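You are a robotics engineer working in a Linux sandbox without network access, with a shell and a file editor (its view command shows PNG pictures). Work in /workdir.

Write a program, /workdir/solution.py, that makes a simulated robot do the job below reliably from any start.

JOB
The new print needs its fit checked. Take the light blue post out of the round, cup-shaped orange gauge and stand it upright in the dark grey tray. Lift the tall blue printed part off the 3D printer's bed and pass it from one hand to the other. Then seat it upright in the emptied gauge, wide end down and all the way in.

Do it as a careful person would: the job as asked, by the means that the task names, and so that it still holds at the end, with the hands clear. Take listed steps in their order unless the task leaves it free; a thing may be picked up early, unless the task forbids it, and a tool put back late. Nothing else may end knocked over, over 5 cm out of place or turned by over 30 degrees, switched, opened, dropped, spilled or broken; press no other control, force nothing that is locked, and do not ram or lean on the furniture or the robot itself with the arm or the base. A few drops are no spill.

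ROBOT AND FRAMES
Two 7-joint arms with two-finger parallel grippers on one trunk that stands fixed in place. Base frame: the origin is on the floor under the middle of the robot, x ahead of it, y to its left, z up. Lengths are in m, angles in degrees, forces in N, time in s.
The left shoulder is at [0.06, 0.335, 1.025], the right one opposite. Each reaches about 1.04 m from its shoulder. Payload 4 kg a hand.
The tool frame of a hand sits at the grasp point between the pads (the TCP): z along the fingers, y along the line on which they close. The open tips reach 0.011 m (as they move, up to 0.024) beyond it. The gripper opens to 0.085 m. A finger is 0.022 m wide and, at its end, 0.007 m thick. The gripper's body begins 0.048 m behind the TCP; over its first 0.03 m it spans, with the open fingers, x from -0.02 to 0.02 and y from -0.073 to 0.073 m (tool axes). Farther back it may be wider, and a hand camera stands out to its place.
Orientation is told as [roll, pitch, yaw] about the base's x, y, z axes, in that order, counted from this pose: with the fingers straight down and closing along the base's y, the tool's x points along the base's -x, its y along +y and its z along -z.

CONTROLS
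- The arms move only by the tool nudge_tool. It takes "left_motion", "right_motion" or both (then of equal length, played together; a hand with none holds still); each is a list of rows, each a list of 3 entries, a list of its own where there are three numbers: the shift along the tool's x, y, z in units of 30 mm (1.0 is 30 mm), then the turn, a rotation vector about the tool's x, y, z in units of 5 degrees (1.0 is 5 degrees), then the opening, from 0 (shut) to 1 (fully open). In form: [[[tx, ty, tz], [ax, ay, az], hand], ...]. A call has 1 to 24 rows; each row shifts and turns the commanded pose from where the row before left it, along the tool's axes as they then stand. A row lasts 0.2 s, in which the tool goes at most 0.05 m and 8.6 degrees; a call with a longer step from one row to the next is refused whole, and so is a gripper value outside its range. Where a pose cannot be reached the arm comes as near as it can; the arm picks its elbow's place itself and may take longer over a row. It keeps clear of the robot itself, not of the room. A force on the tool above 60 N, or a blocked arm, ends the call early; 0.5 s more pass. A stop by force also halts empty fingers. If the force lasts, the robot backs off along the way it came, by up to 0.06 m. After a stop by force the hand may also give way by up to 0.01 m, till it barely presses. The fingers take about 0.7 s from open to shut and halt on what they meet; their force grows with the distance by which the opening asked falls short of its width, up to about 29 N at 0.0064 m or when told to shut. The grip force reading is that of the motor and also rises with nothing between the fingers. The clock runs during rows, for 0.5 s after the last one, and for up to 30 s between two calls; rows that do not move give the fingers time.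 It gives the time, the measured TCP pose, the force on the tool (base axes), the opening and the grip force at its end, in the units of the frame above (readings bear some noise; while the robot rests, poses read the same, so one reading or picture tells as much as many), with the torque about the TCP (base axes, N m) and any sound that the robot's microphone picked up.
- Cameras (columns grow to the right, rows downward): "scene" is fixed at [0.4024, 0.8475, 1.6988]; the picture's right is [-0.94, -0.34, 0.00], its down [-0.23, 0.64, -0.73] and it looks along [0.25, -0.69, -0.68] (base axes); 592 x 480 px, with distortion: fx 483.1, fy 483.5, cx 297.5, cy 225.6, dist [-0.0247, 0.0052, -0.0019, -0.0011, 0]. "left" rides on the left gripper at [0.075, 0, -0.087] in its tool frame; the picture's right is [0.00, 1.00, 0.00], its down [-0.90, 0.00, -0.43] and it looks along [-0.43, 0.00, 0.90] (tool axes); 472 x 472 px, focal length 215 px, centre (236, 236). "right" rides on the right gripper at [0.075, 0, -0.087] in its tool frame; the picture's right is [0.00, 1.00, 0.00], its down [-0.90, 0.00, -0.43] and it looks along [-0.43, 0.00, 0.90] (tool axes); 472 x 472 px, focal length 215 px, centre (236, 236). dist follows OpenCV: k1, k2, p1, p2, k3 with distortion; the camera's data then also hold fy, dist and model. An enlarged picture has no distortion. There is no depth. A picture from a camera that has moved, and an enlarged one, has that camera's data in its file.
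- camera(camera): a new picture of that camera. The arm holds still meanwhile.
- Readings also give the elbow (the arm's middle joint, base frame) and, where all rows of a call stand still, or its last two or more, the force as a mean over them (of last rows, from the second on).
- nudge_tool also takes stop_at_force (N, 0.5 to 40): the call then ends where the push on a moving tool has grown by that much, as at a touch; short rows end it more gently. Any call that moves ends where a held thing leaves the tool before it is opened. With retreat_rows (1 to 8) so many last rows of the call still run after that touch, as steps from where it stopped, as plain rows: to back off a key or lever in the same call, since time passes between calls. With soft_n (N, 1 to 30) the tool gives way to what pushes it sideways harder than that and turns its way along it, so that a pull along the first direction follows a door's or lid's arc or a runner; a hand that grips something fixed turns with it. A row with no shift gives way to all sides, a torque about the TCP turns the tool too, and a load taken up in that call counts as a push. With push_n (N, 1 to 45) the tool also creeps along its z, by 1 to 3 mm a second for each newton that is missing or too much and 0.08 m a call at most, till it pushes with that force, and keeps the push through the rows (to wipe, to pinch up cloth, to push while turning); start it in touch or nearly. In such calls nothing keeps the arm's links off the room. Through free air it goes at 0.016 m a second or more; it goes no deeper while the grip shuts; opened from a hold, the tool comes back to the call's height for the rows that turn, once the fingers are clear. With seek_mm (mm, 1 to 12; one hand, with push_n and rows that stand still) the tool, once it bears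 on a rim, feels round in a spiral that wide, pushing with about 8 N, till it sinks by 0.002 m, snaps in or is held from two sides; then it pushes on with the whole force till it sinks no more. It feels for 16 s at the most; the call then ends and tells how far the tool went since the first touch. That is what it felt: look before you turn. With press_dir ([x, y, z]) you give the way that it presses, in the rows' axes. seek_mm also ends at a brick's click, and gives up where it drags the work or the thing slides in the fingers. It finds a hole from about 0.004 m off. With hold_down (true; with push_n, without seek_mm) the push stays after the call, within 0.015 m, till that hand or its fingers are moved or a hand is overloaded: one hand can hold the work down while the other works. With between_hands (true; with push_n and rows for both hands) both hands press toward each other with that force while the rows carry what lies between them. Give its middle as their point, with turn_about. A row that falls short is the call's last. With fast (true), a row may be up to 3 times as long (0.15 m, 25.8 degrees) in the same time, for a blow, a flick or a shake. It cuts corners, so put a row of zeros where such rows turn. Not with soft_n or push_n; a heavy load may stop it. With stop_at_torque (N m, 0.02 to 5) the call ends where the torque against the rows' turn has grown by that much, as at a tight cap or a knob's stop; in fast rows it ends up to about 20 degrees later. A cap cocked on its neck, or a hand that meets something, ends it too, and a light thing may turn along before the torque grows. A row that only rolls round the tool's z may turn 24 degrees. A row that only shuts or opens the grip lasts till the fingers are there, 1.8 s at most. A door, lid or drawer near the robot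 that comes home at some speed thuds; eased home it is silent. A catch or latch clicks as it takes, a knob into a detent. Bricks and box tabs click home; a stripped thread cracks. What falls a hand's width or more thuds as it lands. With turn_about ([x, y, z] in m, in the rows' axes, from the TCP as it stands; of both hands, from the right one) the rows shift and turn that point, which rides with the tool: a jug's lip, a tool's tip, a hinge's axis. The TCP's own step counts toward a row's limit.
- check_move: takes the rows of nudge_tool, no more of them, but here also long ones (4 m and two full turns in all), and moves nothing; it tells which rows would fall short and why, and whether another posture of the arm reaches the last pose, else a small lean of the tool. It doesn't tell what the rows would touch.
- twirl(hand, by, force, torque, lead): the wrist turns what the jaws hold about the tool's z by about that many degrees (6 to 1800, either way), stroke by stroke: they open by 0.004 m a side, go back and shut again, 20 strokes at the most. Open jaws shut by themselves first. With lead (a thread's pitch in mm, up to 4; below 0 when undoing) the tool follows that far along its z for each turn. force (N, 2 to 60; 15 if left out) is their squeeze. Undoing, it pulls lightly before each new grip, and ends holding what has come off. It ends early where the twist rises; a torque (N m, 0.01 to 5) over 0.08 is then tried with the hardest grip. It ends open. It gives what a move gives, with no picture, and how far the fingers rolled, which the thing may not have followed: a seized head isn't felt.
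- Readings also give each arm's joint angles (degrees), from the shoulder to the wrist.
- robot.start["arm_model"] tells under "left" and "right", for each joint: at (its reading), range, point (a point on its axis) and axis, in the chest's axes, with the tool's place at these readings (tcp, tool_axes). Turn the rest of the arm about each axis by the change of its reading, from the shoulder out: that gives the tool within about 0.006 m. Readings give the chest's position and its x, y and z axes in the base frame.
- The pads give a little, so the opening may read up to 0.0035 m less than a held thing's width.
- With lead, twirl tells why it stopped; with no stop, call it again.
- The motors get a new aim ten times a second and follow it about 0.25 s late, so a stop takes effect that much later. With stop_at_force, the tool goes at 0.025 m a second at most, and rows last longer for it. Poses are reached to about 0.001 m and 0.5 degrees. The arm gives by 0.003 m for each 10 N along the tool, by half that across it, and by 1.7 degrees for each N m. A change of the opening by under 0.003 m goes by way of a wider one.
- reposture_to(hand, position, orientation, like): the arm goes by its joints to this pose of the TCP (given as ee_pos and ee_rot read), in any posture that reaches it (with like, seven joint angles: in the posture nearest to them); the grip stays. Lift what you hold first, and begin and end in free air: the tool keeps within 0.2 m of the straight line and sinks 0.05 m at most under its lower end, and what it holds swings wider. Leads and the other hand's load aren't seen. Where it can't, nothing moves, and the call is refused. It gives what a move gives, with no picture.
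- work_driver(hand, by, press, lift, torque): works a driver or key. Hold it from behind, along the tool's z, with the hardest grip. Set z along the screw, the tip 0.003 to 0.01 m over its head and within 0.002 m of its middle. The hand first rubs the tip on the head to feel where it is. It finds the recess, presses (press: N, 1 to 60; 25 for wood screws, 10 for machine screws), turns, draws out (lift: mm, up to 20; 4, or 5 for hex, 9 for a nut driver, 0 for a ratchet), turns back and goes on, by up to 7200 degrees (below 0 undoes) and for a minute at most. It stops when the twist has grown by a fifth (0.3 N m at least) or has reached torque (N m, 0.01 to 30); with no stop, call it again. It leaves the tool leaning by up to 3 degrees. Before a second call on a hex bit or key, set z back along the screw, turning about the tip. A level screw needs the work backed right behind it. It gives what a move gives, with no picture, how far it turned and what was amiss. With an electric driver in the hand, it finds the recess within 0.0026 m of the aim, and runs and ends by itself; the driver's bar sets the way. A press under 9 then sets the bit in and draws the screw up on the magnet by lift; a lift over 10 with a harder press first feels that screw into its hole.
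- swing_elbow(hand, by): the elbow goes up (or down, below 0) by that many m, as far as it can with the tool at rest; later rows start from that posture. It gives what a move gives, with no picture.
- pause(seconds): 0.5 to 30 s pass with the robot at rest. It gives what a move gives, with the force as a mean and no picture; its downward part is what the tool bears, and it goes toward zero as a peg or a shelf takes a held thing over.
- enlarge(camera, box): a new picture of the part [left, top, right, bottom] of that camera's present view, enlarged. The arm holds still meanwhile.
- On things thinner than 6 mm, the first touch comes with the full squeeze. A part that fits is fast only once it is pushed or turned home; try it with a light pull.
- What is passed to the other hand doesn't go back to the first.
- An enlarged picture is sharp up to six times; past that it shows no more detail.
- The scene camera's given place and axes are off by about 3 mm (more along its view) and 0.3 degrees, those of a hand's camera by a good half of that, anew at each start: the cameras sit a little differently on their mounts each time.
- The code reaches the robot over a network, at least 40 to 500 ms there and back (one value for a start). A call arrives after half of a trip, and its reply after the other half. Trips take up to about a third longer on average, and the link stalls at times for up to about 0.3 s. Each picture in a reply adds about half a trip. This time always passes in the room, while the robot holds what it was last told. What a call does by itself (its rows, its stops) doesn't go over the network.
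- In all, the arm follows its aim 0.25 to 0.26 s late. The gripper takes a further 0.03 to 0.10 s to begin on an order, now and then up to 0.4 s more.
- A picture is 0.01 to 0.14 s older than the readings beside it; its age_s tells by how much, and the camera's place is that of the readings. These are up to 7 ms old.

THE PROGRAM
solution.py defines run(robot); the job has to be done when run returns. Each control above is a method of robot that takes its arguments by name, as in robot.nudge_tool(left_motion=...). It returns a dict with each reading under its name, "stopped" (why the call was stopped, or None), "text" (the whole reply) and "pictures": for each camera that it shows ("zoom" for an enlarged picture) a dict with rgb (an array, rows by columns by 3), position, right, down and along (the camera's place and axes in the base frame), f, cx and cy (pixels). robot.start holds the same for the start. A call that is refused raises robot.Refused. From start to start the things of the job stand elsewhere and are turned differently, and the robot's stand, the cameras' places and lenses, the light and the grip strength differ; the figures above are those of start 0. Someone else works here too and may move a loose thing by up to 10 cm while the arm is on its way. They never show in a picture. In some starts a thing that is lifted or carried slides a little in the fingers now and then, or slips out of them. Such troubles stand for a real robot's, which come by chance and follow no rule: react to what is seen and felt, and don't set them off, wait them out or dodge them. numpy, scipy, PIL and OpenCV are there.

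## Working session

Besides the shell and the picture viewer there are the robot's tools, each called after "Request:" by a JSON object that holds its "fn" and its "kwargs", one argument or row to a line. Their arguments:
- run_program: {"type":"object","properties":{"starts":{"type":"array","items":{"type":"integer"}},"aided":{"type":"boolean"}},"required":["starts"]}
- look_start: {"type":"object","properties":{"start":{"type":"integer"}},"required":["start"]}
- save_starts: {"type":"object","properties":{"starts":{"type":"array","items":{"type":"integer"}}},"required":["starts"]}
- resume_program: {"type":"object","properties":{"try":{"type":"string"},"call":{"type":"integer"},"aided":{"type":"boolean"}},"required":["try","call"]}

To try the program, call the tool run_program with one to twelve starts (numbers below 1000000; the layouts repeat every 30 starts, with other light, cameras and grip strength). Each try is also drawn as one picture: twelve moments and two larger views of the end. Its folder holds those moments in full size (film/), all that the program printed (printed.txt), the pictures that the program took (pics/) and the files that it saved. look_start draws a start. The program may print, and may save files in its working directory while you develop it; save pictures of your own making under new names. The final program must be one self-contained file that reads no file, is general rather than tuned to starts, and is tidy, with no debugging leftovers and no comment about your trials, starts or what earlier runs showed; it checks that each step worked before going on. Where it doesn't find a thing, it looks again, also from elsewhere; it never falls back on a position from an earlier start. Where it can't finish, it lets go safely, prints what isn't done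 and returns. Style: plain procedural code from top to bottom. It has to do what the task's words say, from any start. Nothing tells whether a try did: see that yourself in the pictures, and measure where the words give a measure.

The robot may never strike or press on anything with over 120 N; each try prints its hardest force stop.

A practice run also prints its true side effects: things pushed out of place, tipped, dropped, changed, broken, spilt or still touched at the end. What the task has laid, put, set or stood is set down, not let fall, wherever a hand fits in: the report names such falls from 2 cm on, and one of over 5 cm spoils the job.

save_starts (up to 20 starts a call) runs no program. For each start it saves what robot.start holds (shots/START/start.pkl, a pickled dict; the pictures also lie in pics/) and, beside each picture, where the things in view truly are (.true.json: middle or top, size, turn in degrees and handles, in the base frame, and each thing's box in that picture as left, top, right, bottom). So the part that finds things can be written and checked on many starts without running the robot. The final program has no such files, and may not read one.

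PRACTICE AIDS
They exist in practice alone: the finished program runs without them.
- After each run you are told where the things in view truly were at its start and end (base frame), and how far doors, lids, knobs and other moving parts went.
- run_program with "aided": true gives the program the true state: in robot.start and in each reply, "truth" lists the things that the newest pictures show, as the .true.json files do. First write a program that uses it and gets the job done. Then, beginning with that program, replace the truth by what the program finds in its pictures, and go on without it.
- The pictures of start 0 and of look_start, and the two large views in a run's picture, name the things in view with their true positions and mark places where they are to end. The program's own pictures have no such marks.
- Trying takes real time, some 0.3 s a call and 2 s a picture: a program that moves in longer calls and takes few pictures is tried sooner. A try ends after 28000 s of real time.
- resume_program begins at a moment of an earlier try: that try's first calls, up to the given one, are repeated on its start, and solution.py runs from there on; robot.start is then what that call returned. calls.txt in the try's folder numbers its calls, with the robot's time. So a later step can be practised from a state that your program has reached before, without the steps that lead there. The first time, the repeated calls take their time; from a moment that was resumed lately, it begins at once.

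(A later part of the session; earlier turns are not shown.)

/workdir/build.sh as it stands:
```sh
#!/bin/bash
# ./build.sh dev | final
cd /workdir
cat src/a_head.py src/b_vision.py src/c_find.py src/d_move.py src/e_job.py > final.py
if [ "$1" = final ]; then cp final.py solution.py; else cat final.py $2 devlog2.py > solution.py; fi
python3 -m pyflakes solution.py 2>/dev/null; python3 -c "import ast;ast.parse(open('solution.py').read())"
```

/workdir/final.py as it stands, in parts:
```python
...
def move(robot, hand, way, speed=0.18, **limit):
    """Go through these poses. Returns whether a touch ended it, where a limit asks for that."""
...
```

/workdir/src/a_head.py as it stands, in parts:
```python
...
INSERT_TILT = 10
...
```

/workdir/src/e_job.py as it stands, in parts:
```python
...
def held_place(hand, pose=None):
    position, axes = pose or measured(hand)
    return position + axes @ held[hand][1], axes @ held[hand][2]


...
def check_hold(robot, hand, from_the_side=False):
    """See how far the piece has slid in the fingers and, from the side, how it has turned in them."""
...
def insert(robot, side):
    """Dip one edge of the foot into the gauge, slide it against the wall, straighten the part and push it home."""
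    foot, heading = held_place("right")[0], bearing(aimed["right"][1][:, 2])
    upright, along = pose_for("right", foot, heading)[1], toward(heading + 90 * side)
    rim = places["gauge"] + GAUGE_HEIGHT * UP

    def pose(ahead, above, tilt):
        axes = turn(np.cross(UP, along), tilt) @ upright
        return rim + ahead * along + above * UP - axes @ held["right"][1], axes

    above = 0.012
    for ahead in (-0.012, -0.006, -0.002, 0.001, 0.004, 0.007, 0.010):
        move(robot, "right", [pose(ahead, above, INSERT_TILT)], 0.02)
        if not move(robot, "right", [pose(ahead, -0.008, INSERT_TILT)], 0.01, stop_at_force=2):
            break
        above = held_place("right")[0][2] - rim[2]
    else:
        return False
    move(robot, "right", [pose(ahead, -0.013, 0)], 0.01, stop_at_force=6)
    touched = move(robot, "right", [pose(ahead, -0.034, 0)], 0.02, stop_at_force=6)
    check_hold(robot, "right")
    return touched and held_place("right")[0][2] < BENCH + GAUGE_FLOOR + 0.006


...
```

```bash
cd /workdir && cat src/b_vision.py src/c_find.py
```

```text
# ---------------------------------------------------------------- seeing

def view_of(picture):
    """A picture without distortion, with its camera, its colour masks and their edge pixels."""
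    rgb, f, cx, cy = picture["rgb"], picture["f"], picture["cx"], picture["cy"]
    if "dist" in picture:
        lens = np.array([[f, 0, cx], [0, picture["fy"], cy], [0, 0, 1.0]])
        plain = np.array([[f, 0, cx], [0, f, cy], [0, 0, 1.0]])
        rgb = cv2.undistort(rgb, lens, np.array(picture["dist"], float), None, plain)
    rgb = cv2.GaussianBlur(rgb, (0, 0), 0.6)
    hue, saturation, value = np.moveaxis(cv2.cvtColor(rgb, cv2.COLOR_RGB2HSV).astype(int), 2, 0)
    blueness = rgb[..., 2].astype(int) - rgb[..., 0]
    core = (hue >= 86) & (hue <= 106) & (saturation > 100) & (blueness > 14)
    fringe = cv2.dilate(core.astype(np.uint8), np.ones((3, 3), np.uint8)) > 0
    view = {"position": np.array(picture["position"], float), "f": f, "centre": np.array([cx, cy]) - 0.5,
            "axes": np.array([picture["right"], picture["down"], picture["along"]], float),
            "saturation": saturation, "value": value,
            "blue": fringe & (blueness > 10),
            "orange": (hue >= 5) & (hue <= 17) & (saturation > 125) & (value > 35)}
    for colour in ("blue", "orange"):
        mask = cv2.morphologyEx(view[colour].astype(np.uint8), cv2.MORPH_CLOSE, np.ones((3, 3), np.uint8))
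        blobs = cv2.findContours(mask, cv2.RETR_EXTERNAL, cv2.CHAIN_APPROX_NONE)[0]
        blobs = [blob for blob in blobs if cv2.contourArea(blob) > 40]
        view[colour] = cv2.drawContours(np.zeros_like(mask), blobs, -1, 1, cv2.FILLED)
        view[colour + " blobs"] = [blob[:, 0].astype(float) for blob in blobs]
    return view


def project(view, points):
    local = (np.asarray(points) - view["position"]) @ view["axes"].T
    return view["centre"] + view["f"] * local[..., :2] / np.maximum(local[..., 2:], 0.01)


def on_plane(view, pixels, height):
    """Where the rays of these pixels meet a level plane."""
    slopes = (np.asarray(pixels, float) - view["centre"]) / view["f"]
    rays = np.concatenate([slopes, np.ones_like(slopes[..., :1])], -1) @ view["axes"]
    return view["position"] + rays * (height - view["position"][2]) / np.minimum(rays[..., 2:], -0.02)


def pixels_per_metre(view, point):
    return view["f"] / max((point - view["position"]) @ view["axes"][2], 0.03)


def silhouette(view, shape, foot, axis):
    """The convex polygons that a solid covers in a view."""
    across = unit(np.cross(axis, [0.6, 0.8, 0.0] if abs(axis[2]) > 0.7 else UP))
    angles = np.linspace(0, 2 * np.pi, 32, endpoint=False)[:, None]
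    ring = np.cos(angles) * across + np.sin(angles) * np.cross(axis, across)
    polygons = []
    for section in shape:
        pixels = project(view, np.vstack([foot + height * axis + radius * ring for radius, height in section]))
        polygons.append(pixels[cv2.convexHull(pixels.astype(np.float32), returnPoints=False)[:, 0]])
    return polygons


def outside_by(polygons, pixels):
    """Signed distance of pixels from the union of convex polygons."""
    distances = []
    for corners in polygons:
        sides = np.roll(corners, -1, 0) - corners
        normals = np.c_[sides[:, 1], -sides[:, 0]] / np.maximum(np.hypot(*sides.T), 1e-9)[:, None]
        distances.append((pixels @ normals.T - (corners * normals).sum(1)).max(1))
    return np.min(distances, 0)


def edges_near(view, colour, polygons, margin):
    """Edge pixels of that colour close to a silhouette, leaving out the picture's border."""
    edges = np.vstack(view[colour + " blobs"] + [np.zeros((0, 2))])
    edges = edges[(edges > 1).all(1) & (edges < np.array(view[colour].shape[::-1]) - 2).all(1)]
    return edges[outside_by(polygons, edges) < margin]


def fit(views, shape, colour, place, guess, spread):
    """Fit a solid's outline to the colour's edges. place(numbers) gives its foot and axis;
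    spread tells how far each number is expected to be from its guess."""
    guess, spread = np.array(guess, float), np.array(spread, float)
    numbers = guess
    for margin, softness in ((0.030, 0.005), (0.008, 0.001)):
        foot, axis = place(numbers)
        evidence = []
        for view in views:
            scale = pixels_per_metre(view, foot + shape[-1][-1][1] / 2 * axis)
            edges = edges_near(view, colour, silhouette(view, shape, foot, axis), margin * scale)
            if len(edges) > 15:
                evidence.append((view, edges[::1 + len(edges) // 250], max(softness * scale, 0.8), min(1, scale / 900)))

        def misfit(steps):
            errors = [steps]
            for view, edges, soft, weight in evidence:
                off = (outside_by(silhouette(view, shape, *place(guess + steps * spread)), edges) + 0.5) / soft
                # An edge inside the outline may be that of something in front, so it counts for less.
                errors.append(weight * np.where(off > 0, 1.0, -0.7) * np.sqrt(np.log1p(off ** 2)))
            return np.concatenate(errors)

        steps = least_squares(misfit, (numbers - guess) / spread, method="lm", max_nfev=120, xtol=1e-3, ftol=1e-4).x
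        numbers = guess + steps * spread
    return place(numbers)


def agreement(view, shape, colour, foot, axis):
    """From 0 to 1: how much of a solid's outline the view shows as an edge of its colour."""
    polygons = silhouette(view, shape, foot, axis)
    outline = np.vstack([np.linspace(a, b, int(np.clip(np.hypot(*(b - a)), 1, 500)), endpoint=False)
                         for corners in polygons for a, b in zip(corners, np.roll(corners, -1, 0))])
    outline = outline[outside_by(polygons, outline) > -0.3]
    tolerance = max(1.8, 0.0018 * pixels_per_metre(view, foot + shape[-1][-1][1] / 2 * axis))
    edges = edges_near(view, colour, polygons, tolerance)
    if len(edges) < 25:
        return 0.0
    return float(np.mean(cKDTree(edges).query(outline)[0] < tolerance))



def agreements(views, shape, colour, foot, axis):
    return np.array([agreement(view, shape, colour, foot, axis) for view in views])


def blobs_near(views, colour, height, near, within):
    """The outlines of that colour, of about a piece's size, as points on a level plane."""
    for view in views:
        for blob in view[colour + " blobs"]:
            middle = on_plane(view, blob.mean(0), height)
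            size = np.hypot(*np.ptp(blob, axis=0)) / pixels_per_metre(view, middle)
            if 0.04 < size < 0.25 and apart(middle, near) < within:
                yield middle, on_plane(view, blob, height)


def upright_fits(views, shape, colour, floor, near, within):
    """Possible places (foot, axis) of a thing that stands on a floor."""
    seeds = [near]
    for middle, _ in blobs_near(views, colour, floor + 0.45 * shape[-1][-1][1], near, within):
        if all(apart(middle, seed) > 0.012 for seed in seeds):
            seeds.append(middle)
    fits = [fit(views, shape, colour, lambda numbers: (numbers, UP), at_height(seed, floor), [0.02, 0.02, 0.0005])
            for seed in seeds]
    return [(foot, axis) for foot, axis in fits if abs(foot[2] - floor) < 0.008 and apart(foot, near) < within]


def lying_fits(views, floor, near, within):
    """Possible places (foot, axis) of a piece that lies on a floor."""
    def place(numbers):
        axis = unit(toward(numbers[2]) - LYING_SLOPE * UP)
        return at_height(numbers, floor + 0.025) - 0.06 * axis, axis

    fits = []
    for middle, outline in blobs_near(views, "blue", floor + 0.025, near, within):
        heading = bearing(np.linalg.eigh(np.cov(outline.T))[1][:, -1])
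        fits += [fit(views, PIECE, "blue", place, [*middle[:2], heading + flip], [0.02, 0.02, 20]) for flip in (0, 180)]
    return fits


def free_fit(views, foot, axis):
    """The place of a piece that may lean any way, from a first guess."""
    def place(numbers):
        leaning = tipping(axis) @ unit(np.array([numbers[3], numbers[4], 1.0]))
        return numbers[:3] - 0.06 * leaning, leaning

    return fit(views, PIECE, "blue", place, [*(foot + 0.06 * axis), 0, 0], [0.01, 0.01, 0.01, 0.2, 0.2])


def without(view, name):
    """The view without the blue edges of a piece whose place is known."""
    if name not in places:
        return view
    foot, axis = places[name]
    polygons, margin = silhouette(view, PIECE, foot, axis), 0.010 * pixels_per_metre(view, foot)
    blobs = [blob[outside_by(polygons, blob) > margin] for blob in view["blue blobs"]]
    return {**view, "blue blobs": [blob for blob in blobs if len(blob) > 25]}


def over_bed(point):
    middle, front = places["bed"]
    return max(abs((point - middle) @ toward(front + side)) for side in (0, 90)) < BED_HALF + 0.015


def find_piece(views, name, near, within):
    """Foot and axis of the post or the part, be it standing, leaning or lying; None if it is not seen."""
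    views = [without(view, OTHER[name]) for view in views]

    def merit(place):
        return np.sum(agreements(views, PIECE, "blue", *place) ** 2)

    def supported(place):
        lowest = min(place[0][2] - FOOT_RADIUS * np.hypot(*place[1][:2]), place[0][2] + PIECE_HEIGHT * place[1][2])
        on_bench = -0.012 < lowest - BENCH < 0.04 and (lean(place[1]) > 45 or not over_bed(place[0]))
        return on_bench or (abs(lowest - BED) < 0.012 and over_bed(place[0] + 0.05 * place[1]))

    floors = (BENCH + TRAY_FLOOR, BED)
    fits = [place for floor in floors for place in upright_fits(views, PIECE, "blue", floor, near, within) if supported(place)]
    standing = max(fits, key=merit, default=None)
    fits += [place for floor in floors for place in lying_fits(views, floor, near, within) if supported(place)]
    fits = [free_fit(views, *place) for place in sorted(fits, key=merit)[-4:]]
    best = max(filter(supported, fits), key=merit, default=standing)
    if standing is not None and (merit(standing) > 0.8 * merit(best)
                                 or (lean(best[1]) < 4 and abs(best[0][2] - standing[0][2]) < 0.010)):
        best = standing
    return best if best is not None and agreements(views, PIECE, "blue", *best).max() > 0.5 else None


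def find_gauge(views, near, within):
    """The middle of the gauge's base; None if it is not seen."""
    feet = [foot for foot, _ in upright_fits(views, GAUGE, "orange", BENCH, near, within)]
    best = max(feet, key=lambda foot: np.sum(agreements(views, GAUGE, "orange", foot, UP) ** 2), default=None)
    seen = best is not None and agreements(views, GAUGE, "orange", best, UP).max() > 0.55
    return at_height(best, BENCH) if seen else None


def level_grid(half_size, cell):
    steps = np.arange(-round(half_size / cell), round(half_size / cell) + 1) * cell
    return np.stack(np.meshgrid(steps, steps, [0.0], indexing="ij"), -1)[:, :, 0]


def pixels_of(view, points):
    """Row and column of each point in the view, and whether it lies in the picture, clear of the robot."""
    pixels = np.rint(project(view, points)).astype(int)
    rows, columns = view["value"].shape
    seen = ((pixels >= 0) & (pixels < [columns, rows])).all(-1) & ((points - view["position"]) @ view["axes"][2] > 0.02)
    pixels = np.clip(pixels[..., 1], 0, rows - 1), np.clip(pixels[..., 0], 0, columns - 1)
    return pixels, seen & (view["robot"][pixels] == 0)


def beyond_tray(offsets, heading):
    """How far points lie outside the tray's rim, given their offsets from its middle."""
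    return (np.abs(np.stack([offsets @ toward(heading), offsets @ toward(heading + 90)], -1)) - TRAY_HALF).max(-1)


def find_tray(views, near, within):
    """The middle and heading of a plain dark grey rectangle on the pale bench; None if it is not seen."""
    cell = 0.005
    points = at_height(near, BENCH + TRAY_HEIGHT / 2) + level_grid(within + 0.16, cell)
    maps = []
    for view in views:
        pixels, seen = pixels_of(view, points)
        if seen.sum() > 1500:
            bench = max(np.percentile(view["value"][pixels][seen], 80), 1)
            brightness = view["value"][pixels] / bench
            roughness = np.abs(view["value"] - cv2.blur(view["value"].astype(np.float32), (5, 5)))[pixels] / bench
            plain = seen & (view["saturation"][pixels] < 95)
            maps.append((plain & (brightness > 0.2) & (brightness < 0.68) & (roughness < 0.06), plain & (brightness > 0.72)))

    def mean(image, where):
        kernel = where / np.float32(where.sum())
        return np.maximum(cv2.filter2D(image.astype(np.float32), -1, kernel, borderType=cv2.BORDER_CONSTANT), 0)

    def scores(heading):
        beyond = beyond_tray(level_grid(0.16, cell), heading)
        inside, around = beyond < 0, (beyond > 0.005) & (beyond < 0.03)
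        return sum((mean(grey - 2.0 * pale, inside) * mean(pale - 0.6 * grey, around) for grey, pale in maps),
                   np.zeros(points.shape[:2]))

    by_heading = {heading: scores(heading) for heading in range(0, 180, 5)}
    heading = max(by_heading, key=lambda heading: by_heading[heading].max())
    best = by_heading[heading]
    if "tray" in places and best.max() > 0.15:
        # A partly hidden tray is hard to place, so it counts as unmoved while its known place fits about as well.
        known, known_heading = places["tray"]
        if by_heading[known_heading][np.linalg.norm((points - known)[..., :2], axis=-1) < 0.008].max(initial=0) > 0.7 * best.max():
            return places["tray"]
    return (at_height(points[np.unravel_index(best.argmax(), best.shape)], BENCH), heading) if best.max() > 0.45 else None


def find_bed(views):
    """The middle of the printer's orange bed and the heading of its open side; None if it is not seen."""
    squares = []
    for view in views:
        for blob in view["orange blobs"]:
            outline = on_plane(view, blob, BED)[:, :2].astype(np.float32)
            middle, sides, heading = cv2.minAreaRect(outline)
            filled = cv2.contourArea(cv2.convexHull(outline)) / max(sides[0] * sides[1], 1e-6)
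            misfit = np.abs(np.array(sides) / (2 * BED_HALF) - 1).max() + max(0.0, 0.9 - filled)
            squares.append((misfit, np.array([*middle, BED]), heading))
    misfit, middle, heading = min(squares, key=lambda square: square[0], default=(1, None, None))
    if misfit > 0.2:
        return None
    front = bearing(places["gauge"] - middle)
    return middle, front + (heading - front + 45) % 90 - 45
```

```bash
cd /workdir && cat src/d_move.py; cat x_ins.py insd.py mkresume.py devlog2.py
```

```text
# ---------------------------------------------------------------- keeping clear

def ring_of_spheres(middle, tilt, radius, size):
    return [[*(middle + radius * tilt @ toward(heading)), size] for heading in range(0, 360, 40)]


def piece_spheres(foot, axis):
    return np.array(ring_of_spheres(foot + 0.008 * axis, tipping(axis), FOOT_RADIUS - 0.008, 0.008)
                    + [[*(foot + height * axis), radius]
                       for height, radius in ((0.026, 0.026), (0.05, 0.018), (0.075, 0.018), (0.1, 0.018), (0.122, 0.018))])


def hand_spheres(hand, position, axes):
    """Spheres that cover a hand at this pose, with what it holds."""
    spheres = np.vstack([HAND, piece_spheres(*held[hand][1:])]) if hand in held else HAND.copy()
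    opening = 0.38 if hand in held else grip[hand]
    spheres[:6, 1] = opening * spheres[:6, 1] + (1 - opening) * FINGERS_SHUT
    return np.c_[position + spheres[:, :3] @ axes.T, spheres[:, 3]]


def arm_spheres(hand):
    """Spheres that cover an arm and its hand as they stand."""
    position, axes = aimed[hand]
    elbow, wrist = np.array(readings[hand + "_elbow"]), position - WRIST_BEHIND_TOOL * axes[:, 2]
    links = np.vstack([np.linspace(SHOULDER[hand], elbow, 11), np.linspace(elbow, wrist, 9)])
    return np.vstack([np.c_[links, np.full(len(links), 0.055)], hand_spheres(hand, position, axes)])


def obstacles(*leave_out):
    """Spheres that cover the arms and the things whose places are known, but for those named."""
    leave_out += tuple(name for name, _, _ in held.values())
    spheres = [[0.0, 0.0, 0.0, 0.0]]
    for hand in SHOULDER:
        if hand not in leave_out:
            spheres += list(arm_spheres(hand))
    for name, place in places.items():
        if name in leave_out:
            continue
        if name == "gauge":
            spheres += ring_of_spheres(place + (GAUGE_HEIGHT - 0.012) * UP, np.eye(3), GAUGE_RADIUS - 0.010, 0.012)
        elif name == "tray":
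            offsets = level_grid(0.13, 0.013).reshape(-1, 3)
            rim = offsets[np.abs(beyond_tray(offsets, place[1]) + 0.005) < 0.007]
            spheres += [[*(place[0] + offset + (TRAY_HEIGHT - 0.010) * UP), 0.010] for offset in rim]
        elif name == "bed":
            middle, out, across = place[0], toward(place[1]), toward(place[1] + 90)
            spheres += [[*(middle + a * out + b * across - 0.018 * UP), 0.018]
                        for a in np.linspace(-0.07, 0.09, 7) for b in np.linspace(-0.095, 0.095, 8)]
            spheres += [[*(middle - 0.02 * out + b * across + z * UP), 0.03]
                        for b in np.linspace(-0.4, 0.4, 21) for z in np.linspace(-0.07, 0.3, 10)
                        if abs(b) > 0.15 or not -0.06 < z < 0.29]
        else:
            spheres += list(piece_spheres(*place))
    return np.array(spheres)


def between(start, goal, share):
    twist = np.degrees(Rotation.from_matrix(goal[1] @ start[1].T).as_rotvec())
    return start[0] + share * (goal[0] - start[0]), turn(twist, share) @ start[1]


def keeps_clear(hand, way, spheres, margin):
    """Whether a hand that goes through these poses stays off the spheres, and its body off the bench."""
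    poses = list(way)
    for start, goal in zip(way, way[1:]):
        turned = Rotation.from_matrix(goal[1] @ start[1].T).magnitude()
        count = int(np.linalg.norm(goal[0] - start[0]) / 0.025 + turned / 0.15) + 1
        poses += [between(start, goal, i / count) for i in range(1, count)]
    for pose in poses:
        own = hand_spheres(hand, *pose)
        body = own[:len(HAND)][HAND[:, 2] < -0.05]
        if (body[:, 2] - body[:, 3]).min() < BENCH + 0.008:
            return False
        if (cdist(own[:, :3], spheres[:, :3]) - own[:, 3:] - spheres[:, 3]).min() < margin:
            return False
    return True


def in_reach(hand, way):
    wrists = np.array([position - WRIST_BEHIND_TOOL * axes[:, 2] - SHOULDER[hand] for position, axes in way])
    distances = np.linalg.norm(wrists, axis=1)
    return WRIST_REACH[0] < distances.min() and distances.max() < WRIST_REACH[1] and wrists[:, 0].min() > 0.03


# ---------------------------------------------------------------- moving

def measured(hand):
    turned = Rotation.from_euler("xyz", readings[hand + "_ee_rot"], degrees=True).as_matrix()
    return np.array(readings[hand + "_ee_pos"]), turned @ np.diag([-1.0, 1.0, -1.0])


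def rows_along(hand, way, step, degrees):
    """Rows that take a hand through these poses, in steps no longer than these."""
    position, axes = aimed[hand]
    rows = []
    for goal, goal_axes in way:
        twist = np.degrees(Rotation.from_matrix(axes.T @ goal_axes).as_rotvec())
        count = int(max(np.linalg.norm(goal - position) / step, np.linalg.norm(twist) / degrees)) + 1
        for _ in range(count):
            rows.append([(axes.T @ (goal - position) / count / 0.03).tolist(), (twist / count / 5).tolist(), grip[hand]])
            axes = axes @ turn(twist, 1 / count)
        position = goal
    return rows


def can_follow(robot, hand, way):
    reply = robot.check_move(**{hand + "_motion": rows_along(hand, way, 1.0, 90)})
    return hand + " hand would fall short" not in reply


def holds(hand):
    return 0.02 < readings[hand + "_opening"] < 0.07


def move(robot, hand, way, speed=0.18, **limit):
    """Go through these poses. Returns whether a touch ended it, where a limit asks for that."""
    rows = rows_along(hand, way, 0.2 * speed, 4 if hand in held else 8)
    for first in range(0, len(rows), 24):
        readings.update(robot.nudge_tool(**{hand + "_motion": rows[first:first + 24]}, **limit))
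        stopped, short = readings["stopped"], "out of reach" in readings["text"]
        aimed[hand] = measured(hand) if stopped or short else way[-1]
        if hand in held and not holds(hand):
            name, foot, axis = held.pop(hand)
            places[name] = at_height(aimed[hand][0] + aimed[hand][1] @ foot, BENCH), UP
            raise Trouble(f"the {name} slipped out of the {hand} hand")
        if stopped and limit:
            return True
        if stopped or short:
            raise Trouble(f"the {hand} arm did not get through: {stopped or 'out of reach'}")
    return False


def set_fingers(robot, hand, opening):
    grip[hand] = opening
    readings.update(robot.nudge_tool(**{hand + "_motion": [[[0, 0, 0], [0, 0, 0], opening]] * 2}))
    if readings["stopped"]:
        aimed[hand] = measured(hand)


def drawn_back(pose, distance):
    return pose[0] - distance * pose[1][:, 2], pose[1]


def raised(pose, height):
    return at_height(pose[0], max(pose[0][2], height)), pose[1]


def route(hand, goal):
    """A clear way for an empty hand to a pose, straight or over the things; None if there is none."""
    start, spheres = aimed[hand], obstacles(hand)
    if keeps_clear(hand, [start, goal], spheres, 0.02 if apart(start[0], goal[0]) > 0.04 else 0.004):
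        return [goal]
    for height in (TRAVEL_HEIGHT, TRAVEL_HEIGHT + 0.08):
        over = [raised(start, height), raised(goal, height)]
        if keeps_clear(hand, over, spheres, 0.015) and keeps_clear(hand, [over[1], goal], spheres, 0.004):
            return over + [goal]
    return None


def go_to_best(robot, hand, options, leave_out=(), margin=0.008):
    """Of options (cost, way, ...), take the cheapest that is clear and that the arm can follow,
    and go to the first pose of its way."""
    aimed[hand] = measured(hand)
    spheres, refusals = obstacles(hand, *leave_out), 0
    for option in sorted(options, key=lambda option: option[0]):
        way = option[1]
        if refusals < 30 and in_reach(hand, way) and keeps_clear(hand, way, spheres, margin):
            lead = route(hand, way[0])
            if lead and can_follow(robot, hand, lead + way[1:]):
                move(robot, hand, lead)
                return option
            refusals += 1
    return None


def go_to_rest(robot, hand):
    """Up, and back to where the hand waits, by the joints if the posture is an awkward one."""
    position, heading, dip = REST[hand]
    rest = np.array(position), aim(heading, dip)
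    aimed[hand] = measured(hand)
    if aimed[hand][0][2] < TRAVEL_HEIGHT or aimed[hand][0][0] > rest[0][0] + 0.03:
        start = raised(aimed[hand], TRAVEL_HEIGHT + 0.03)
        for way in ([start, rest], [start, (rest[0], start[1])], [start]):
            if can_follow(robot, hand, way):
                move(robot, hand, way)
                break
    if np.abs(np.subtract(readings[hand + "_joint angles"], REST_POSTURE)).max() > 45:
        orientation = Rotation.from_matrix(rest[1] @ np.diag([-1.0, 1.0, -1.0])).as_euler("xyz", degrees=True)
        try:
            readings.update(robot.reposture_to(hand=hand, position=position, orientation=orientation.tolist(), like=REST_POSTURE))
        except robot.Refused as refusal:
            print(f"The {hand} arm keeps its posture: {refusal}")
        aimed[hand] = measured(hand)


# ---------------------------------------------------------------- looking

def look(robot, *cameras):
    """New views, each with a mask of where the robot is in it."""
    views = [view_of(robot.camera(camera=camera)["pictures"][camera]) for camera in cameras]
    for camera, view in zip(cameras, views):
        view["robot"] = np.zeros(view["value"].shape, np.uint8)
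        for hand in SHOULDER:
            if hand == camera:
                view["robot"][int(view["centre"][1] + 0.27 * view["f"]):] = 1
                continue
            for *middle, radius in arm_spheres(hand):
                if (middle - view["position"]) @ view["axes"][2] > 0.1:
                    column, row = project(view, middle).astype(int).tolist()
                    cv2.circle(view["robot"], (column, row), int(1.15 * radius * pixels_per_metre(view, middle)), 1, cv2.FILLED)
    return views


def watch(robot, hand, target, heading, distance):
    """Bring an empty hand to where its camera sees the target, along about this heading."""
    options = [(abs(aside) + abs(dip - 35) + 400 * extra, [drawn_back((target, aim(heading + aside, dip)), distance + extra)])
               for aside in range(-45, 46, 15) for dip in (25, 35, 45, 55) for extra in (0, 0.06, 0.12, 0.24)]
    return go_to_best(robot, hand, options, margin=0.04) is not None


def locate(robot, name, finder, near, within):
    """Find a thing with all cameras, moving an empty hand to other viewpoints while it is not seen."""
    hand = "right" if "left" in held else "left"
    for aside in (None, -20, 20, -45, 0):
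        if aside is not None:
            watch(robot, hand, at_height(near, BENCH + 0.05), bearing(near - SHOULDER[hand]) + aside, 0.3)
            within = min(within + 0.1, 0.5)
        place = finder(look(robot, "scene", "left", "right"), near, within)
        if place is not None:
            places[name] = place
            return place
    raise Trouble(f"the {name} is nowhere to be seen")


def locate_piece(robot, name, within):
    return locate(robot, name, lambda views, near, within: find_piece(views, name, near, within), places[name][0], within)


def survey(robot):
    """Find the gauge, the printer's bed and the tray, and so where to look for the post and the part."""
    ahead = SHOULDER["left"] + 0.65 * toward(-10)
    gauge = locate(robot, "gauge", find_gauge, ahead, 0.5)
    bed, _ = locate(robot, "bed", lambda views, near, within: find_bed(views), ahead, 0.5)
    locate(robot, "tray", find_tray, gauge, 0.5)
    places["post"], places["part"] = (gauge + GAUGE_FLOOR * UP, UP), (bed, UP)

def run(robot):
    restore(robot);rng=np.random.default_rng(1);h0=held['right'];res=[]
    globals()['check_hold']=lambda *a,**k:None
    errs=[(0,0,0),(0,0,3),(0,0,-3),(4,0,0),(-4,0,0),(0,4,0),(0,-4,0),(3,3,2.5),(-3,3,-2.5),(3,-3,-2.5),(-3,-3,2.5),(0,5,-2),(0,-5,2),(5,0,2),(-5,0,-2),(0,7,0),(0,-7,0),(7,0,0),(-7,0,0),(-5,5,3)]
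    for j,e in enumerate(errs):
        side=(-1)**j
        g=at_height(truth('gauge'),BENCH);p,A=measured('right');hd=bearing(A[:,2]);al=toward(hd+90*side)
        ax=h0[2];held['right']=('part',A.T@(truth('part')-p)-.069*ax+e[2]/1000*ax,ax)
        places['gauge']=g+e[0]/1000*al+e[1]/1000*toward(hd)
        n=len(_spy.log);insert(robot,side)
        z=truth('part')[2];F=max(np.linalg.norm(x[2]['right_contact_force']) for x in _spy.log[n:])
        res.append(f"{e} {'ok' if z<.977 else 'FAIL'} n{len(_spy.log)-n} F{F:.0f} drag{1000*apart(truth('gauge'),g):.0f} t{_T['part']['tilt']}")
        aimed['right']=measured('right');move(robot,'right',[raised(aimed['right'],p[2])],.06);move(robot,'right',[(p,A)],.06)
    print('; '.join(res))
import pickle,sys,numpy as np
from scipy.spatial.transform import Rotation as Rot
log=pickle.load(open(sys.argv[1]+'/spy.pkl','rb'));T={};j=-1;prev=False;want=[int(a) for a in sys.argv[2:]]
for i,(n,k,r,st,state) in enumerate(log):
    T.update({t['name'].split()[-1]:t for t in r.get('truth',[])})
    if n!='nudge_tool': continue
    ins='insert' in st
    if ins and not prev:
        j+=1;g0=np.array(T['gauge']['centre'])
        if j in want: print('trial',j)
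    prev=ins
    if ins and j in want:
        R=Rot.from_euler('xyz',r['right_ee_rot'],degrees=True).as_matrix()@np.diag([-1,1,-1]);ax=R@state['held']['right'][2]
        f=np.array(T['part']['centre'])-.069*ax;g=np.array(T['gauge']['centre'])+[0,0,.015]
        h=R[:,2]*[1,1,0];h/=np.linalg.norm(h);al=np.cross([0,0,1],h)*(-1)**j;B=np.array([al,h,[0,0,1]])
        print('   foot-gauge',np.round(1000*B@(f-g),1),'gauge',np.round(1000*B@(g-g0-[0,0,.015])),T['gauge']['tilt'],'tilt',T['part']['tilt'],'F',np.round(B@r['right_contact_force'],1),(r['stopped'] or '')[:18],len(k['right_motion']))
import pickle,sys,numpy as np
log=pickle.load(open(sys.argv[1]+'/spy.pkl','rb'));c=int(sys.argv[2]);st=log[c+1][4]
np.set_printoptions(precision=7)
print('\nfrom numpy import array\ndef restore(robot):\n    readings.update(robot.start)')
for k,v in st.items(): print(f'    {k}.update({v!r})'.replace('\n',''))
print('''_T={}
def truth(n):
    for e in _spy.log: _T.update({t['name'].split()[-1]:t for t in e[2].get('truth',[])})
    return np.array(_T[{'tray':'tray'}.get(n,n)]['centre'])
''')
print(open(sys.argv[3]).read())

# ---------------- development wrapper ----------------
import pickle as _pk, builtins as _bi, traceback as _tb, sys as _sys, copy as _cp
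_run=run
class _Spy:
    def __init__(s,r): s.r=r; s.start=r.start; s.Refused=r.Refused; s.log=[('start',{},r.start,[],{})]
    def __getattr__(s,n):
        f=getattr(s.r,n)
        def g(**k):
            st=[];fr=_sys._getframe(1)
            while fr and fr.f_code.co_name!='run': st.append(fr.f_code.co_name); fr=fr.f_back
            state=_cp.deepcopy(dict(places=places,held=held,aimed=aimed,grip=grip))
            x=f(**k); s.log.append((n,k,x,[a for a in st[::-1] if a[0]!='<'],state)); return x
        return g
def run(robot):
    spy=_Spy(robot); said=[]
    def pr(*a,**k):
        m=' '.join(map(str,a)); said.append(f'[{len(spy.log)-1}] {m}'); spy.log[-1][2].setdefault('said',[]).append(m)
    globals()['print']=pr; globals()['_spy']=spy
    try: _run(spy)
    except BaseException:
        said.append(_tb.format_exc()[-900:])
    finally:
        _pk.dump(spy.log,open('spy.pkl','wb')); open('out.txt','w').write('\n'.join(said)+'\n')
        _bi.print('\n'.join(said)[-1000:])
```

```bash
cd /workdir && ls runs && python3 insd.py runs/013_start24 0 2 5; python3 insd.py runs/012_start24 0 4 11 14
```

```text
003_start0
004_start0
005_start0
005_start1
005_start2
005_start3
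005_start4
005_start5
006_start0
007_start0
008_start10
008_start11
008_start12
008_start13
008_start14
008_start15
008_start16
008_start17
008_start6
008_start7
008_start8
008_start9
009_start0
010_start0
010_start13
010_start14
010_start7
011_start1
011_start15
011_start18
011_start2
011_start24
011_start27
011_start4
011_start8
012_start24
013_start24
trial 0
   foot-gauge [-13.   -0.4  11.1] gauge [0. 0. 0.] 0 tilt 10 F [-0.  -0.9 -0.3]  3
   foot-gauge [-12.1   0.4   1.1] gauge [0. 0. 0.] 0 tilt 10 F [-0.2  0.6  0.7] stopped in row 9 ( 11
   foot-gauge [-8.  -0.1  0.1] gauge [-0. -1.  0.] 0 tilt 10 F [0.2 0.5 0.2]  2
   foot-gauge [-8.  -0.2  0.1] gauge [ 1. -1.  0.] 0 tilt 10 F [ 0.2 -0.4  0.7] stopped in row 3 ( 5
   foot-gauge [-2.2  0.3 -1. ] gauge [-0. -1.  0.] 0 tilt 10 F [0.7 0.2 0.4]  2
   foot-gauge [-2.2  0.3 -1. ] gauge [0. 0. 0.] 0 tilt 10 F [0.7 0.4 0.6] stopped in row 4 ( 5
   foot-gauge [-0.2 -0.3 -1.9] gauge [ 1. -1.  0.] 0 tilt 10 F [-0.7 -0.2 -0.7]  1
   foot-gauge [-1.6 -0.  -3.9] gauge [ 1. -0.  0.] 0 tilt 10 F [ 0.3  0.1 -0.1] stopped in row 4 ( 4
   foot-gauge [-0.8 -0.3 -3.9] gauge [3. 1. 0.] 0 tilt 10 F [-0.8  0.5  0.1]  1
   foot-gauge [-0.8 -0.2 -3.9] gauge [3. 1. 0.] 0 tilt 10 F [ 1.1 -0.2  1. ] stopped in row 3 ( 3
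   foot-gauge [-1.   0.1 -4. ] gauge [10. -1.  0.] 0 tilt 10 F [-0.4  0.5  0.4]  2
   foot-gauge [-0.5  0.4 -4. ] gauge [ 9. -2.  0.] 0 tilt 10 F [ 0.2  0.9 -0.3] stopped in row 3 ( 3
   foot-gauge [-0.5 -0.6 -4. ] gauge [11. -0.  0.] 0 tilt 10 F [-0.3 -0.3  1.4]  1
   foot-gauge [-0.4 -0.4 -4. ] gauge [11.  0.  0.] 0 tilt 10 F [-0.9  0.2  1.8] stopped in row 3 ( 3
trial 2
   foot-gauge [ 3.8  0.  -5. ] gauge [0. 0. 0.] 20 tilt 10 F [-0.3  0.1 -1.1]  3
   foot-gauge [-1.2  0.1 -1. ] gauge [  4.  -0. -20.] 0 tilt 10 F [-0.  -0.8  1.2] stopped in row 11  11
   foot-gauge [ 0.1  0.8 -0.9] gauge [  9.   1. -20.] 0 tilt 10 F [ 0.6  0.2 -0.5]  2
   foot-gauge [-0.6  0.1 -3.9] gauge [  9.   1. -19.] 0 tilt 10 F [-0.2 -0.1 -1.3] stopped in row 3 ( 3
   foot-gauge [-1.2  0.1 -4. ] gauge [ 13.  -1. -18.] 0 tilt 10 F [-0.  -0.4 -0.4]  2
   foot-gauge [ 0.2  0.2 -3. ] gauge [ 13.   0. -20.] 0 tilt 10 F [-0.1 -0.8 -0.6]  2
   foot-gauge [  0.4  -0.3 -10. ] gauge [ 12.  -0. -20.] 0 tilt 1 F [ 0.4  0.9 -0.3]  7
   foot-gauge [  0.4  -0.3 -24. ] gauge [ 12.   0. -20.] 0 tilt 1 F [-0.4 -0.2  0.8] stopped in row 6 ( 6
trial 5
   foot-gauge [-12.2   4.9  12.1] gauge [0. 0. 0.] 0 tilt 10 F [-0.4  0.2 -2.1]  4
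   foot-gauge [-12.1   3.6   2.1] gauge [-1.  1.  0.] 0 tilt 10 F [-0.3  0.1  0.3] stopped in row 8 ( 11
   foot-gauge [-7.2  2.9  2.1] gauge [1. 3. 0.] 0 tilt 10 F [-0.1 -0.9  0.8]  2
   foot-gauge [-6.7  0.5  0.1] gauge [1. 5. 0.] 0 tilt 10 F [0.1 0.7 1.3] stopped in row 3 ( 5
   foot-gauge [-1.9  0.7  1. ] gauge [-0.  4.  0.] 0 tilt 10 F [-0.3 -1.2 -1. ]  1
   foot-gauge [-1.3  0.2 -1. ] gauge [-0.  4.  0.] 0 tilt 10 F [-0.3 -0.3  0.4] stopped in row 4 ( 4
   foot-gauge [-1.1 -0.5 -2. ] gauge [2. 4. 0.] 0 tilt 10 F [-1.   0.3  0. ]  1
   foot-gauge [-1.1 -0.3 -4. ] gauge [2. 5. 0.] 0 tilt 10 F [ 0.6 -0.3  1.1] stopped in row 4 ( 4
   foot-gauge [-0.9  0.3 -3.9] gauge [5. 4. 0.] 0 tilt 10 F [ 0.9 -0.4 -0.6]  1
   foot-gauge [-0.9  0.3 -3.9] gauge [5. 4. 0.] 0 tilt 10 F [-0.1 -0.8  0.6] stopped in row 3 ( 3
   foot-gauge [-1.4  0.1 -3.9] gauge [8. 5. 0.] 0 tilt 10 F [-0.2  0.5  0.1]  1
   foot-gauge [-1.5  0.  -3.9] gauge [8. 5. 0.] 0 tilt 10 F [-0.   0.6  1.6] stopped in row 2 ( 2
   foot-gauge [-0.8 -0.7 -3.9] gauge [11.  5.  0.] 0 tilt 10 F [0.2 0.4 0.1]  1
   foot-gauge [-0.8 -0.7 -3.9] gauge [11.  4.  0.] 0 tilt 10 F [-0.1 -0.  -0.1] stopped in row 2 ( 2
trial 0
   foot-gauge [-6.7 -1.7 13.1] gauge [0. 0. 0.] 0 tilt 10 F [-0.  -0.9 -0.3]  3
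   foot-gauge [-5.1  0.8  0.1] gauge [-1. -1.  0.] 0 tilt 10 F [0.  0.9 0.9] stopped in row 10  10
   foot-gauge [-0.1  0.2 -0.9] gauge [ 1. -0.  0.] 0 tilt 10 F [0.2 0.3 0. ]  10
   foot-gauge [ 0.  -0.1 -8. ] gauge [ 4. -0.  0.] 0 tilt 0 F [0.2 0.7 0.1]  5
   foot-gauge [  0.   -0.1 -24. ] gauge [ 5. -1.  0.] 0 tilt 0 F [0.4 0.3 1.1] stopped in row 8 ( 8
trial 4
   foot-gauge [-8.5 -0.5 13.1] gauge [0. 0. 0.] 0 tilt 10 F [ 0.3  0.4 -1.4]  3
   foot-gauge [-9.   0.3  1. ] gauge [0. 0. 0.] 0 tilt 10 F [0.3 0.6 0.7] stopped in row 10  10
   foot-gauge [-0.8  0.4  1.1] gauge [ 1. -1.  0.] 0 tilt 10 F [ 0.   0.  -0.9]  10
   foot-gauge [-0.2 -0.2 -5. ] gauge [ 1. -0.  0.] 0 tilt 0 F [ 0.3 -0.3 -1.1]  5
   foot-gauge [  0.6   0.6 -24. ] gauge [ 1. -0.  0.] 0 tilt 0 F [ 0.3  0.8 -0.2] stopped in row 7 ( 7
trial 11
   foot-gauge [-5.1  6.  16.1] gauge [0. 0. 0.] 0 tilt 10 F [-0.6  0.3 -0.6]  3
   foot-gauge [-5.6  3.9  3. ] gauge [1. 1. 0.] 0 tilt 10 F [-0.  -1.1  1. ] stopped in row 9 ( 10
   foot-gauge [-0.6  1.9  3. ] gauge [5. 5. 0.] 0 tilt 10 F [-0.6 -0.2 -1. ]  11
   foot-gauge [-1.  -0.7  0. ] gauge [7. 6. 0.] 0 tilt 0 F [-0.2 -0.5  2.1]  5
   foot-gauge [-0.4  0.   0. ] gauge [6. 5. 0.] 0 tilt 0 F [0.1 0.  0.9] stopped in row 4 ( 8
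trial 14
   foot-gauge [-10.2  -0.1  17. ] gauge [0. 0. 0.] 0 tilt 10 F [-0.4 -0.3  0.1]  3
   foot-gauge [-9.4  0.5 -0. ] gauge [0. 0. 0.] 0 tilt 10 F [ 0.8 -0.4  0.6] stopped in row 10  10
   foot-gauge [-3.5  0.9  0.1] gauge [ 1. -1.  0.] 0 tilt 10 F [-0.9  0.6  0. ]  9
   foot-gauge [-1.2  1.   0. ] gauge [ 1. -1.  0.] 0 tilt 1 F [-0.4 -0.5  3.1]  5
   foot-gauge [-1.1  0.9  0. ] gauge [ 1. -1.  0.] 0 tilt 1 F [0.4 0.8 0.6] stopped in row 4 ( 7
```

```bash
cd /workdir && python3 - <<'E'
import re
s=open('src/e_job.py').read()
a=s.index('    above = 0.012\n    for ahead');b=s.index('    check_hold(robot, "right")\n    return touched')
s=s[:a]+'''    above = 0.012
    for ahead in (-0.010, -0.005, -0.001, 0.002, 0.0055):
        move(robot, "right", [pose(ahead, above, INSERT_TILT)], 0.02)
        move(robot, "right", [pose(ahead, -0.008, INSERT_TILT)], 0.01, stop_at_force=2)
        above = held_place("right")[0][2] - rim[2]
    move(robot, "right", [pose(0.007, above - 0.004, 0)], 0.007, stop_at_force=6)
    touched = move(robot, "right", [pose(0.007, -0.034, 0)], 0.02, stop_at_force=6)
'''+s[b:]
open('src/e_job.py','w').write(s)
E
python3 mkresume.py runs/011_start24 123 x_ins.py > tmp.py && ./build.sh dev tmp.py
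```

```text
(no output)
```

Request:
{"fn": "resume_program", "kwargs": {
  "try": "011_start24",
  "call": 123,
  "aided": true
}}

```text
start 24: the program ran to its end; ended at 629 s after 280 calls; force stops 0; side effects: blue part is still touched; picture: runs/014_start24/film.png
truly, at the start (base frame, m): light blue printed post middle [0.729, 0.261, 0.975], turned 45.0 degrees; finished parts tray middle [0.887, 0.343, 0.914], turned 62.0 degrees; blue printed part middle [0.952, -0.015, 1.058], turned 45.0 degrees; orange flange gauge middle [0.729, 0.261, 0.915], turned 45.0 degrees; rubber stamp middle [0.336, -0.414, 0.939], turned 45.0 degrees; laptop middle [0.633, -0.296, 0.91], turned 45.0 degrees
truly, at the end (base frame, m): light blue printed post middle [0.89, 0.346, 0.973], turned 62.0 degrees; finished parts tray middle [0.887, 0.343, 0.914], turned 62.0 degrees; blue printed part middle [0.728, 0.255, 0.993], turned 14.0 degrees; orange flange gauge middle [0.728, 0.255, 0.915], turned 40.0 degrees; print bed middle [0.955, -0.014, 0.98], slid to 0.0 (shut 0.0, open 0.17); gantry cable chain middle [1.063, 0.064, 1.077], slid to 0.0 (shut 0.0, open 0.085); filament printer plug middle [1.129, 0.384, 0.985], turned 45.0 degrees; filament printer cord middle [1.16, 0.294, 0.912]
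truly, parts that move: print bed slides from 0 (shut) to 170 (open) mm: 0 at the start, 0 to 0 on the way, 0 at the end; gantry cable chain slides from 0 (shut) to 85 (open) mm: 0 at the start, 0 to 0 on the way, 0 at the end; print head slides from 0 (shut) to 110 (open) mm: 0 at the start, 0 to 0 on the way, 0 at the end
[280] (0, 0, 0) ok n12 F2 drag6 t0; (0, 0, 3) ok n12 F1 drag6 t0; (0, 0, -3) ok n12 F2 drag6 t0; (4, 0, 0) ok n12 F2 drag11 t0; (-4, 0, 0) ok n12 F2 drag4 t0; (0, 4, 0) ok n12 F2 drag8 t0; (0, -4, 0) ok n12 F2 drag7 t0; (3, 3, 2.5) ok n12 F2 drag12 t0; (-3, 3, -2.5) ok n12 F6 drag5 t0; (3, -3, -2.5) ok n12 F2 drag11 t0; (-3, -3, 2.5) ok n12 F2 drag6 t0; (0, 5, -2) ok n12 F5 drag8 t1; (0, -5, 2) ok n12 F2 drag8 t0; (5, 0, 2) ok n12 F1 drag13 t0; (-5, 0, -2) ok n12 F1 drag1 t0; (0, 7, 0) ok n12 F2 drag10 t0; (0, -7, 0) ok n12 F1 drag10 t0; (7, 0, 0) ok n12 F2 drag13 t0; (-7, 0, 0) ok n12 F2 drag2 t0; (-5, 5, 3) ok n12 F2 drag4 t0
```

```bash
cd /workdir && ls runs/011_start24; cat trace.py summ.py; python3 trace.py runs/011_start24 95 135
```

```text
calls.txt
film
film.png
out.txt
pics
printed.txt
solution.py
spy.pkl
import pickle,sys,numpy as np
from scipy.spatial.transform import Rotation as Rot
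np.set_printoptions(suppress=True,linewidth=200)
N={'light blue printed post':'post','blue printed part':'part','finished parts tray':'tray','orange flange gauge':'gauge'}
log=pickle.load(open(sys.argv[1]+'/spy.pkl','rb'));lo=int(sys.argv[2]) if len(sys.argv)>2 else 0;hi=int(sys.argv[3]) if len(sys.argv)>3 else 9999
now={};T={};last=None;lastp={}
def mm(x): return str(np.round(1000*np.asarray(x)).astype(int).tolist()).replace(' ','')
for i,(n,k,r,st,state) in enumerate(log):
    s=''
    if i:
        for m,p in state['places'].items():
            p0=p if m=='gauge' else p[0]
            if m in T and not np.allclose(lastp.get(m,0),p0):
                c=np.array(T[m]['centre'])
                if m in('post','part'): s+=f" {m}~{mm(p0+.069*p[1]-c)}/{np.degrees(np.arccos(min(1,p[1][2]))):.0f}v{T[m]['tilt']}"
                else: s+=f" {m}~{mm((p0-c)[:2])}"
            lastp[m]=p0
        for h,(m,f,a) in state['held'].items():
            if m in T and not np.allclose(lastp.get(h,0),f):
                R=Rot.from_euler('xyz',now[h+'_ee_rot'],degrees=True).as_matrix()@np.diag([-1,1,-1])
                s+=f" {h}:h={-f@a*1000:.0f}~{mm(now[h+'_ee_pos']+R@(f+.069*a)-T[m]['centre'])}/{np.degrees(np.arccos(min(1,(R@a)[2]))):.0f}v{T[m]['tilt']}"
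            lastp[h]=f
    now.update(r);T.update({N[t['name']]:t for t in r.get('truth',[]) if t['name'] in N})
    if not lo<=i<=hi: continue
    if s: print('     ',s)
    if n in('nudge_tool','reposture_to'):
        h=k.get('hand') or ('left' if 'left_motion' in k else 'right')
        print(i,'>'.join(st[-3:] if st[-1]!='move' else st[-4:-1]),h[0],mm(r[h+'_ee_pos']),'o',mm(r[h+'_opening']),'F',str(np.round(r[h+'_contact_force']).astype(int).tolist()).replace(' ',''),'q',str(np.round(r[h+'_joint angles']).astype(int).tolist()).replace(' ','') if 'Q' in sys.argv[4:] or 'go_to' in ' '.join(st) else '',(r['stopped'] or '')[:60],'REACH' if 'out of reach' in r['text'] else '','THUD' if 'heard' in r['text'] else '')
    elif n=='check_move' and 'would fall' in r['text']: print(i,'check:',r['text'][:150])
    for m in r.get('said',[]): print('   SAID',m)
print('end t',now['t'],{m:(t['centre'],t['tilt']) for m,t in T.items()})
import pickle,sys,numpy as np
from scipy.spatial.transform import Rotation as Rot
N={'light blue printed post':'post','blue printed part':'part','finished parts tray':'tray','orange flange gauge':'gauge'}
for f in sys.argv[1:]:
    log=pickle.load(open(f+'/spy.pkl','rb'));now={};T={};prev={};prel={};ev=[];T0=None;F=0;qm=999;ins=0;pics=0
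    for i,(n,k,r,st,state) in enumerate(log):
        now.update(r);T.update({N[t['name']]:t for t in r.get('truth',[]) if t['name'] in N});T0=T0 or dict(T)
        pics+=n=='camera'
        if n=='nudge_tool':
            F=max(F,*[np.linalg.norm(r[h+'_contact_force']) for h in('left','right')])
            qm=min(qm,*[(np.array([175,126,175,145,175,117,175])-np.abs(r[h+'_joint angles'])).min() for h in('left','right')])
            if 'heard' in r['text']: ev.append(f'{i} thud')
        if n=='camera' and st[-4:-1]==['insert','check_hold','fit_in_hand']: ins+=1
        for t in r.get('truth',[]):
            if t['name'] not in N: continue
            m=N[t['name']];c=np.array(t['centre']);hs=[h for h in('left','right') if m in('post','part') and .015<now[h+'_opening']<.07 and np.linalg.norm(c-now[h+'_ee_pos'])<.09]
            if hs:
                h=hs[0];R=Rot.from_euler('xyz',now[h+'_ee_rot'],degrees=True).as_matrix();rel=R.T@(c-now[h+'_ee_pos'])
                if (m,h) in prel and np.linalg.norm(rel-prel[m,h])>.004: ev.append(f"{i} {m} slid {1000*np.linalg.norm(rel-prel[m,h]):.0f} {h[0]} tilt{t['tilt']}")
                prel[m,h]=rel
            else:
                prel={k:v for k,v in prel.items() if k[0]!=m}
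                if m in prev and np.linalg.norm(c-prev[m])>.012: ev.append(f"{i} {'>'.join(st[:3])} {m} {prev[m]}->{c} tilt{t['tilt']}")
            prev[m]=c
        ev+=[f'{i} "{s[:110]}"' for s in r.get('said',[]) if 'The post stands' not in s]
    out=f"{f[5:]} t={now['t']:.0f} pics={pics} F={F:.0f} qmargin={qm:.0f} ins={ins}"
    if T:
        c={m:np.array(t['centre']) for m,t in T.items()};y=np.radians(T['tray']['yaw']);d=(c['post']-c['tray'])[:2]@np.array([[np.cos(y),-np.sin(y)],[np.sin(y),np.cos(y)]])
        ok=abs(c['post'][2]-.973)<.002 and T['post']['tilt']<2 and (abs(d)<[.065,.03]).all() and abs(c['part'][2]-.975)<.002 and np.linalg.norm((c['part']-c['gauge'])[:2])<.003
        out+=f" post{np.round(1000*d).astype(int)} gauge moved {1000*np.linalg.norm(c['gauge']-T0['gauge']['centre']):.0f} "+('OK' if ok else 'FAIL')
    print(out)
    for e in ev: print('     ',e)
       left:h=99~[0,0,0]/0v0
95 pass_part>shift l [791,183,1047] o 31 F [0,-1,0] q    
       left:h=100~[0,-1,0]/0v0
98 pass_part>go_to_best r [728,94,1036] o 85 F [0,0,0] q [17,46,-5,89,55,-42,-34]   
       part~[1,0,0]/0v0 left:h=99~[1,0,0]/0v0
101 pass_part r [761,138,1026] o 85 F [0,0,0] q    
       part~[1,-1,-1]/0v0 left:h=100~[1,-1,-1]/0v0
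104 pass_part>close_on r [792,183,1015] o 85 F [1,1,1] q    
106 pass_part>close_on>set_fingers r [792,183,1015] o 31 F [0,1,0] q    
       right:h=67~[0,0,0]/0v0
107 pass_part>set_fingers l [792,183,1050] o 85 F [2,0,2] q    
112 locate>watch>go_to_best l [508,370,1121] o 85 F [0,0,2] q [-19,-2,16,119,115,-52,-80]   
       gauge~[1,1]
117 seat_part>watch>go_to_best l [616,342,1057] o 85 F [0,0,1] q [-16,19,12,108,105,-53,-68]   
119 seat_part>carry>shift r [771,207,1015] o 31 F [0,-1,0] q    
       right:h=70~[0,0,-2]/0v0
121 seat_part>carry>shift r [750,234,1016] o 31 F [0,0,0] q    
       right:h=69~[0,-1,-2]/0v0
123 seat_part>carry>shift r [730,258,1016] o 31 F [0,-1,0] q    
       right:h=69~[1,-1,-2]/0v0
       gauge~[-2,0]
       right:h=68~[0,-1,-1]/0v0
130 seat_part>insert r [722,263,1010] o 31 F [0,0,1] q    
131 seat_part>insert r [722,264,998] o 31 F [0,0,0] q    
132 seat_part>insert r [718,268,998] o 31 F [1,0,0] q    
133 seat_part>insert r [724,262,997] o 31 F [0,0,4] q    
134 seat_part>insert r [724,262,996] o 31 F [0,-1,1] q  stopped in row 4 (right hand): the force on the tool changed  
end t 196.9 {'post': ([0.89, 0.346, 0.973], 0), 'tray': ([0.887, 0.343, 0.914], 0), 'part': ([0.725, 0.258, 0.975], 0), 'gauge': ([0.725, 0.258, 0.915], 0)}
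```

```bash
cd /workdir && diff runs/011_start24/solution.py final.py | head -120
```

```text
16a17
> INSERT_TILT = 10
766a768,770
>         if readings[hand + "_opening"] < 0.02:
>             # Shut fingers may be resting on top of what slipped out of them.
>             move(robot, hand, [(aimed[hand][0] + 0.03 * UP, aimed[hand][1])], 0.05)
789c793
<     if hand in held:
---
>     if hand in held and readings[hand + "_contact_force"][2] < 2.5:
946,951c950,956
<     move(robot, "right", [pose(-0.005, 0.014, 10)], 0.05)
<     move(robot, "right", [pose(-0.005, 0.0015, 10)], 0.015, stop_at_force=2)
<     above = held_place("right", aimed["right"])[0][2] - rim[2]
<     move(robot, "right", [pose(0, above, 10), pose(0.003, 0.0005, 10)], 0.005, stop_at_force=6)
<     move(robot, "right", [pose(0.003 + 0.0005 * i, 0.0005 - 0.0012 * i, 10 - 2 * i) for i in range(1, 6)], 0.015, stop_at_force=6)
<     touched = move(robot, "right", [pose(0.0055, -0.034, 0)], 0.02, stop_at_force=6)
---
>     above = 0.012
>     for ahead in (-0.010, -0.005, -0.001, 0.002, 0.0055):
>         move(robot, "right", [pose(ahead, above, INSERT_TILT)], 0.02)
>         move(robot, "right", [pose(ahead, -0.008, INSERT_TILT)], 0.01, stop_at_force=2)
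>         above = held_place("right")[0][2] - rim[2]
>     move(robot, "right", [pose(0.007, above - 0.004, 0)], 0.007, stop_at_force=6)
>     touched = move(robot, "right", [pose(0.007, -0.034, 0)], 0.02, stop_at_force=6)
1009,1033d1013
< 
< # ---------------- development wrapper ----------------
< import pickle as _pk, builtins as _bi, traceback as _tb, sys as _sys, copy as _cp
< _run=run
< class _Spy:
<     def __init__(s,r): s.r=r; s.start=r.start; s.Refused=r.Refused; s.log=[('start',{},r.start,[],{})]
<     def __getattr__(s,n):
<         f=getattr(s.r,n)
<         def g(**k):
<             st=[];fr=_sys._getframe(1)
<             while fr and fr.f_code.co_name!='run': st.append(fr.f_code.co_name); fr=fr.f_back
<             state=_cp.deepcopy(dict(places=places,held=held,aimed=aimed,grip=grip))
<             x=f(**k); s.log.append((n,k,x,[a for a in st[::-1] if a[0]!='<'],state)); return x
<         return g
< def run(robot):
<     spy=_Spy(robot); said=[]
<     def pr(*a,**k):
<         m=' '.join(map(str,a)); said.append(f'[{len(spy.log)-1}] {m}'); spy.log[-1][2].setdefault('said',[]).append(m)
<     globals()['print']=pr; globals()['_spy']=spy
<     try: _run(spy)
<     except BaseException:
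<         said.append(_tb.format_exc()[-900:])
<     finally:
<         _pk.dump(spy.log,open('spy.pkl','wb')); open('out.txt','w').write('\n'.join(said)+'\n')
<         _bi.print('\n'.join(said)[-1000:])
```

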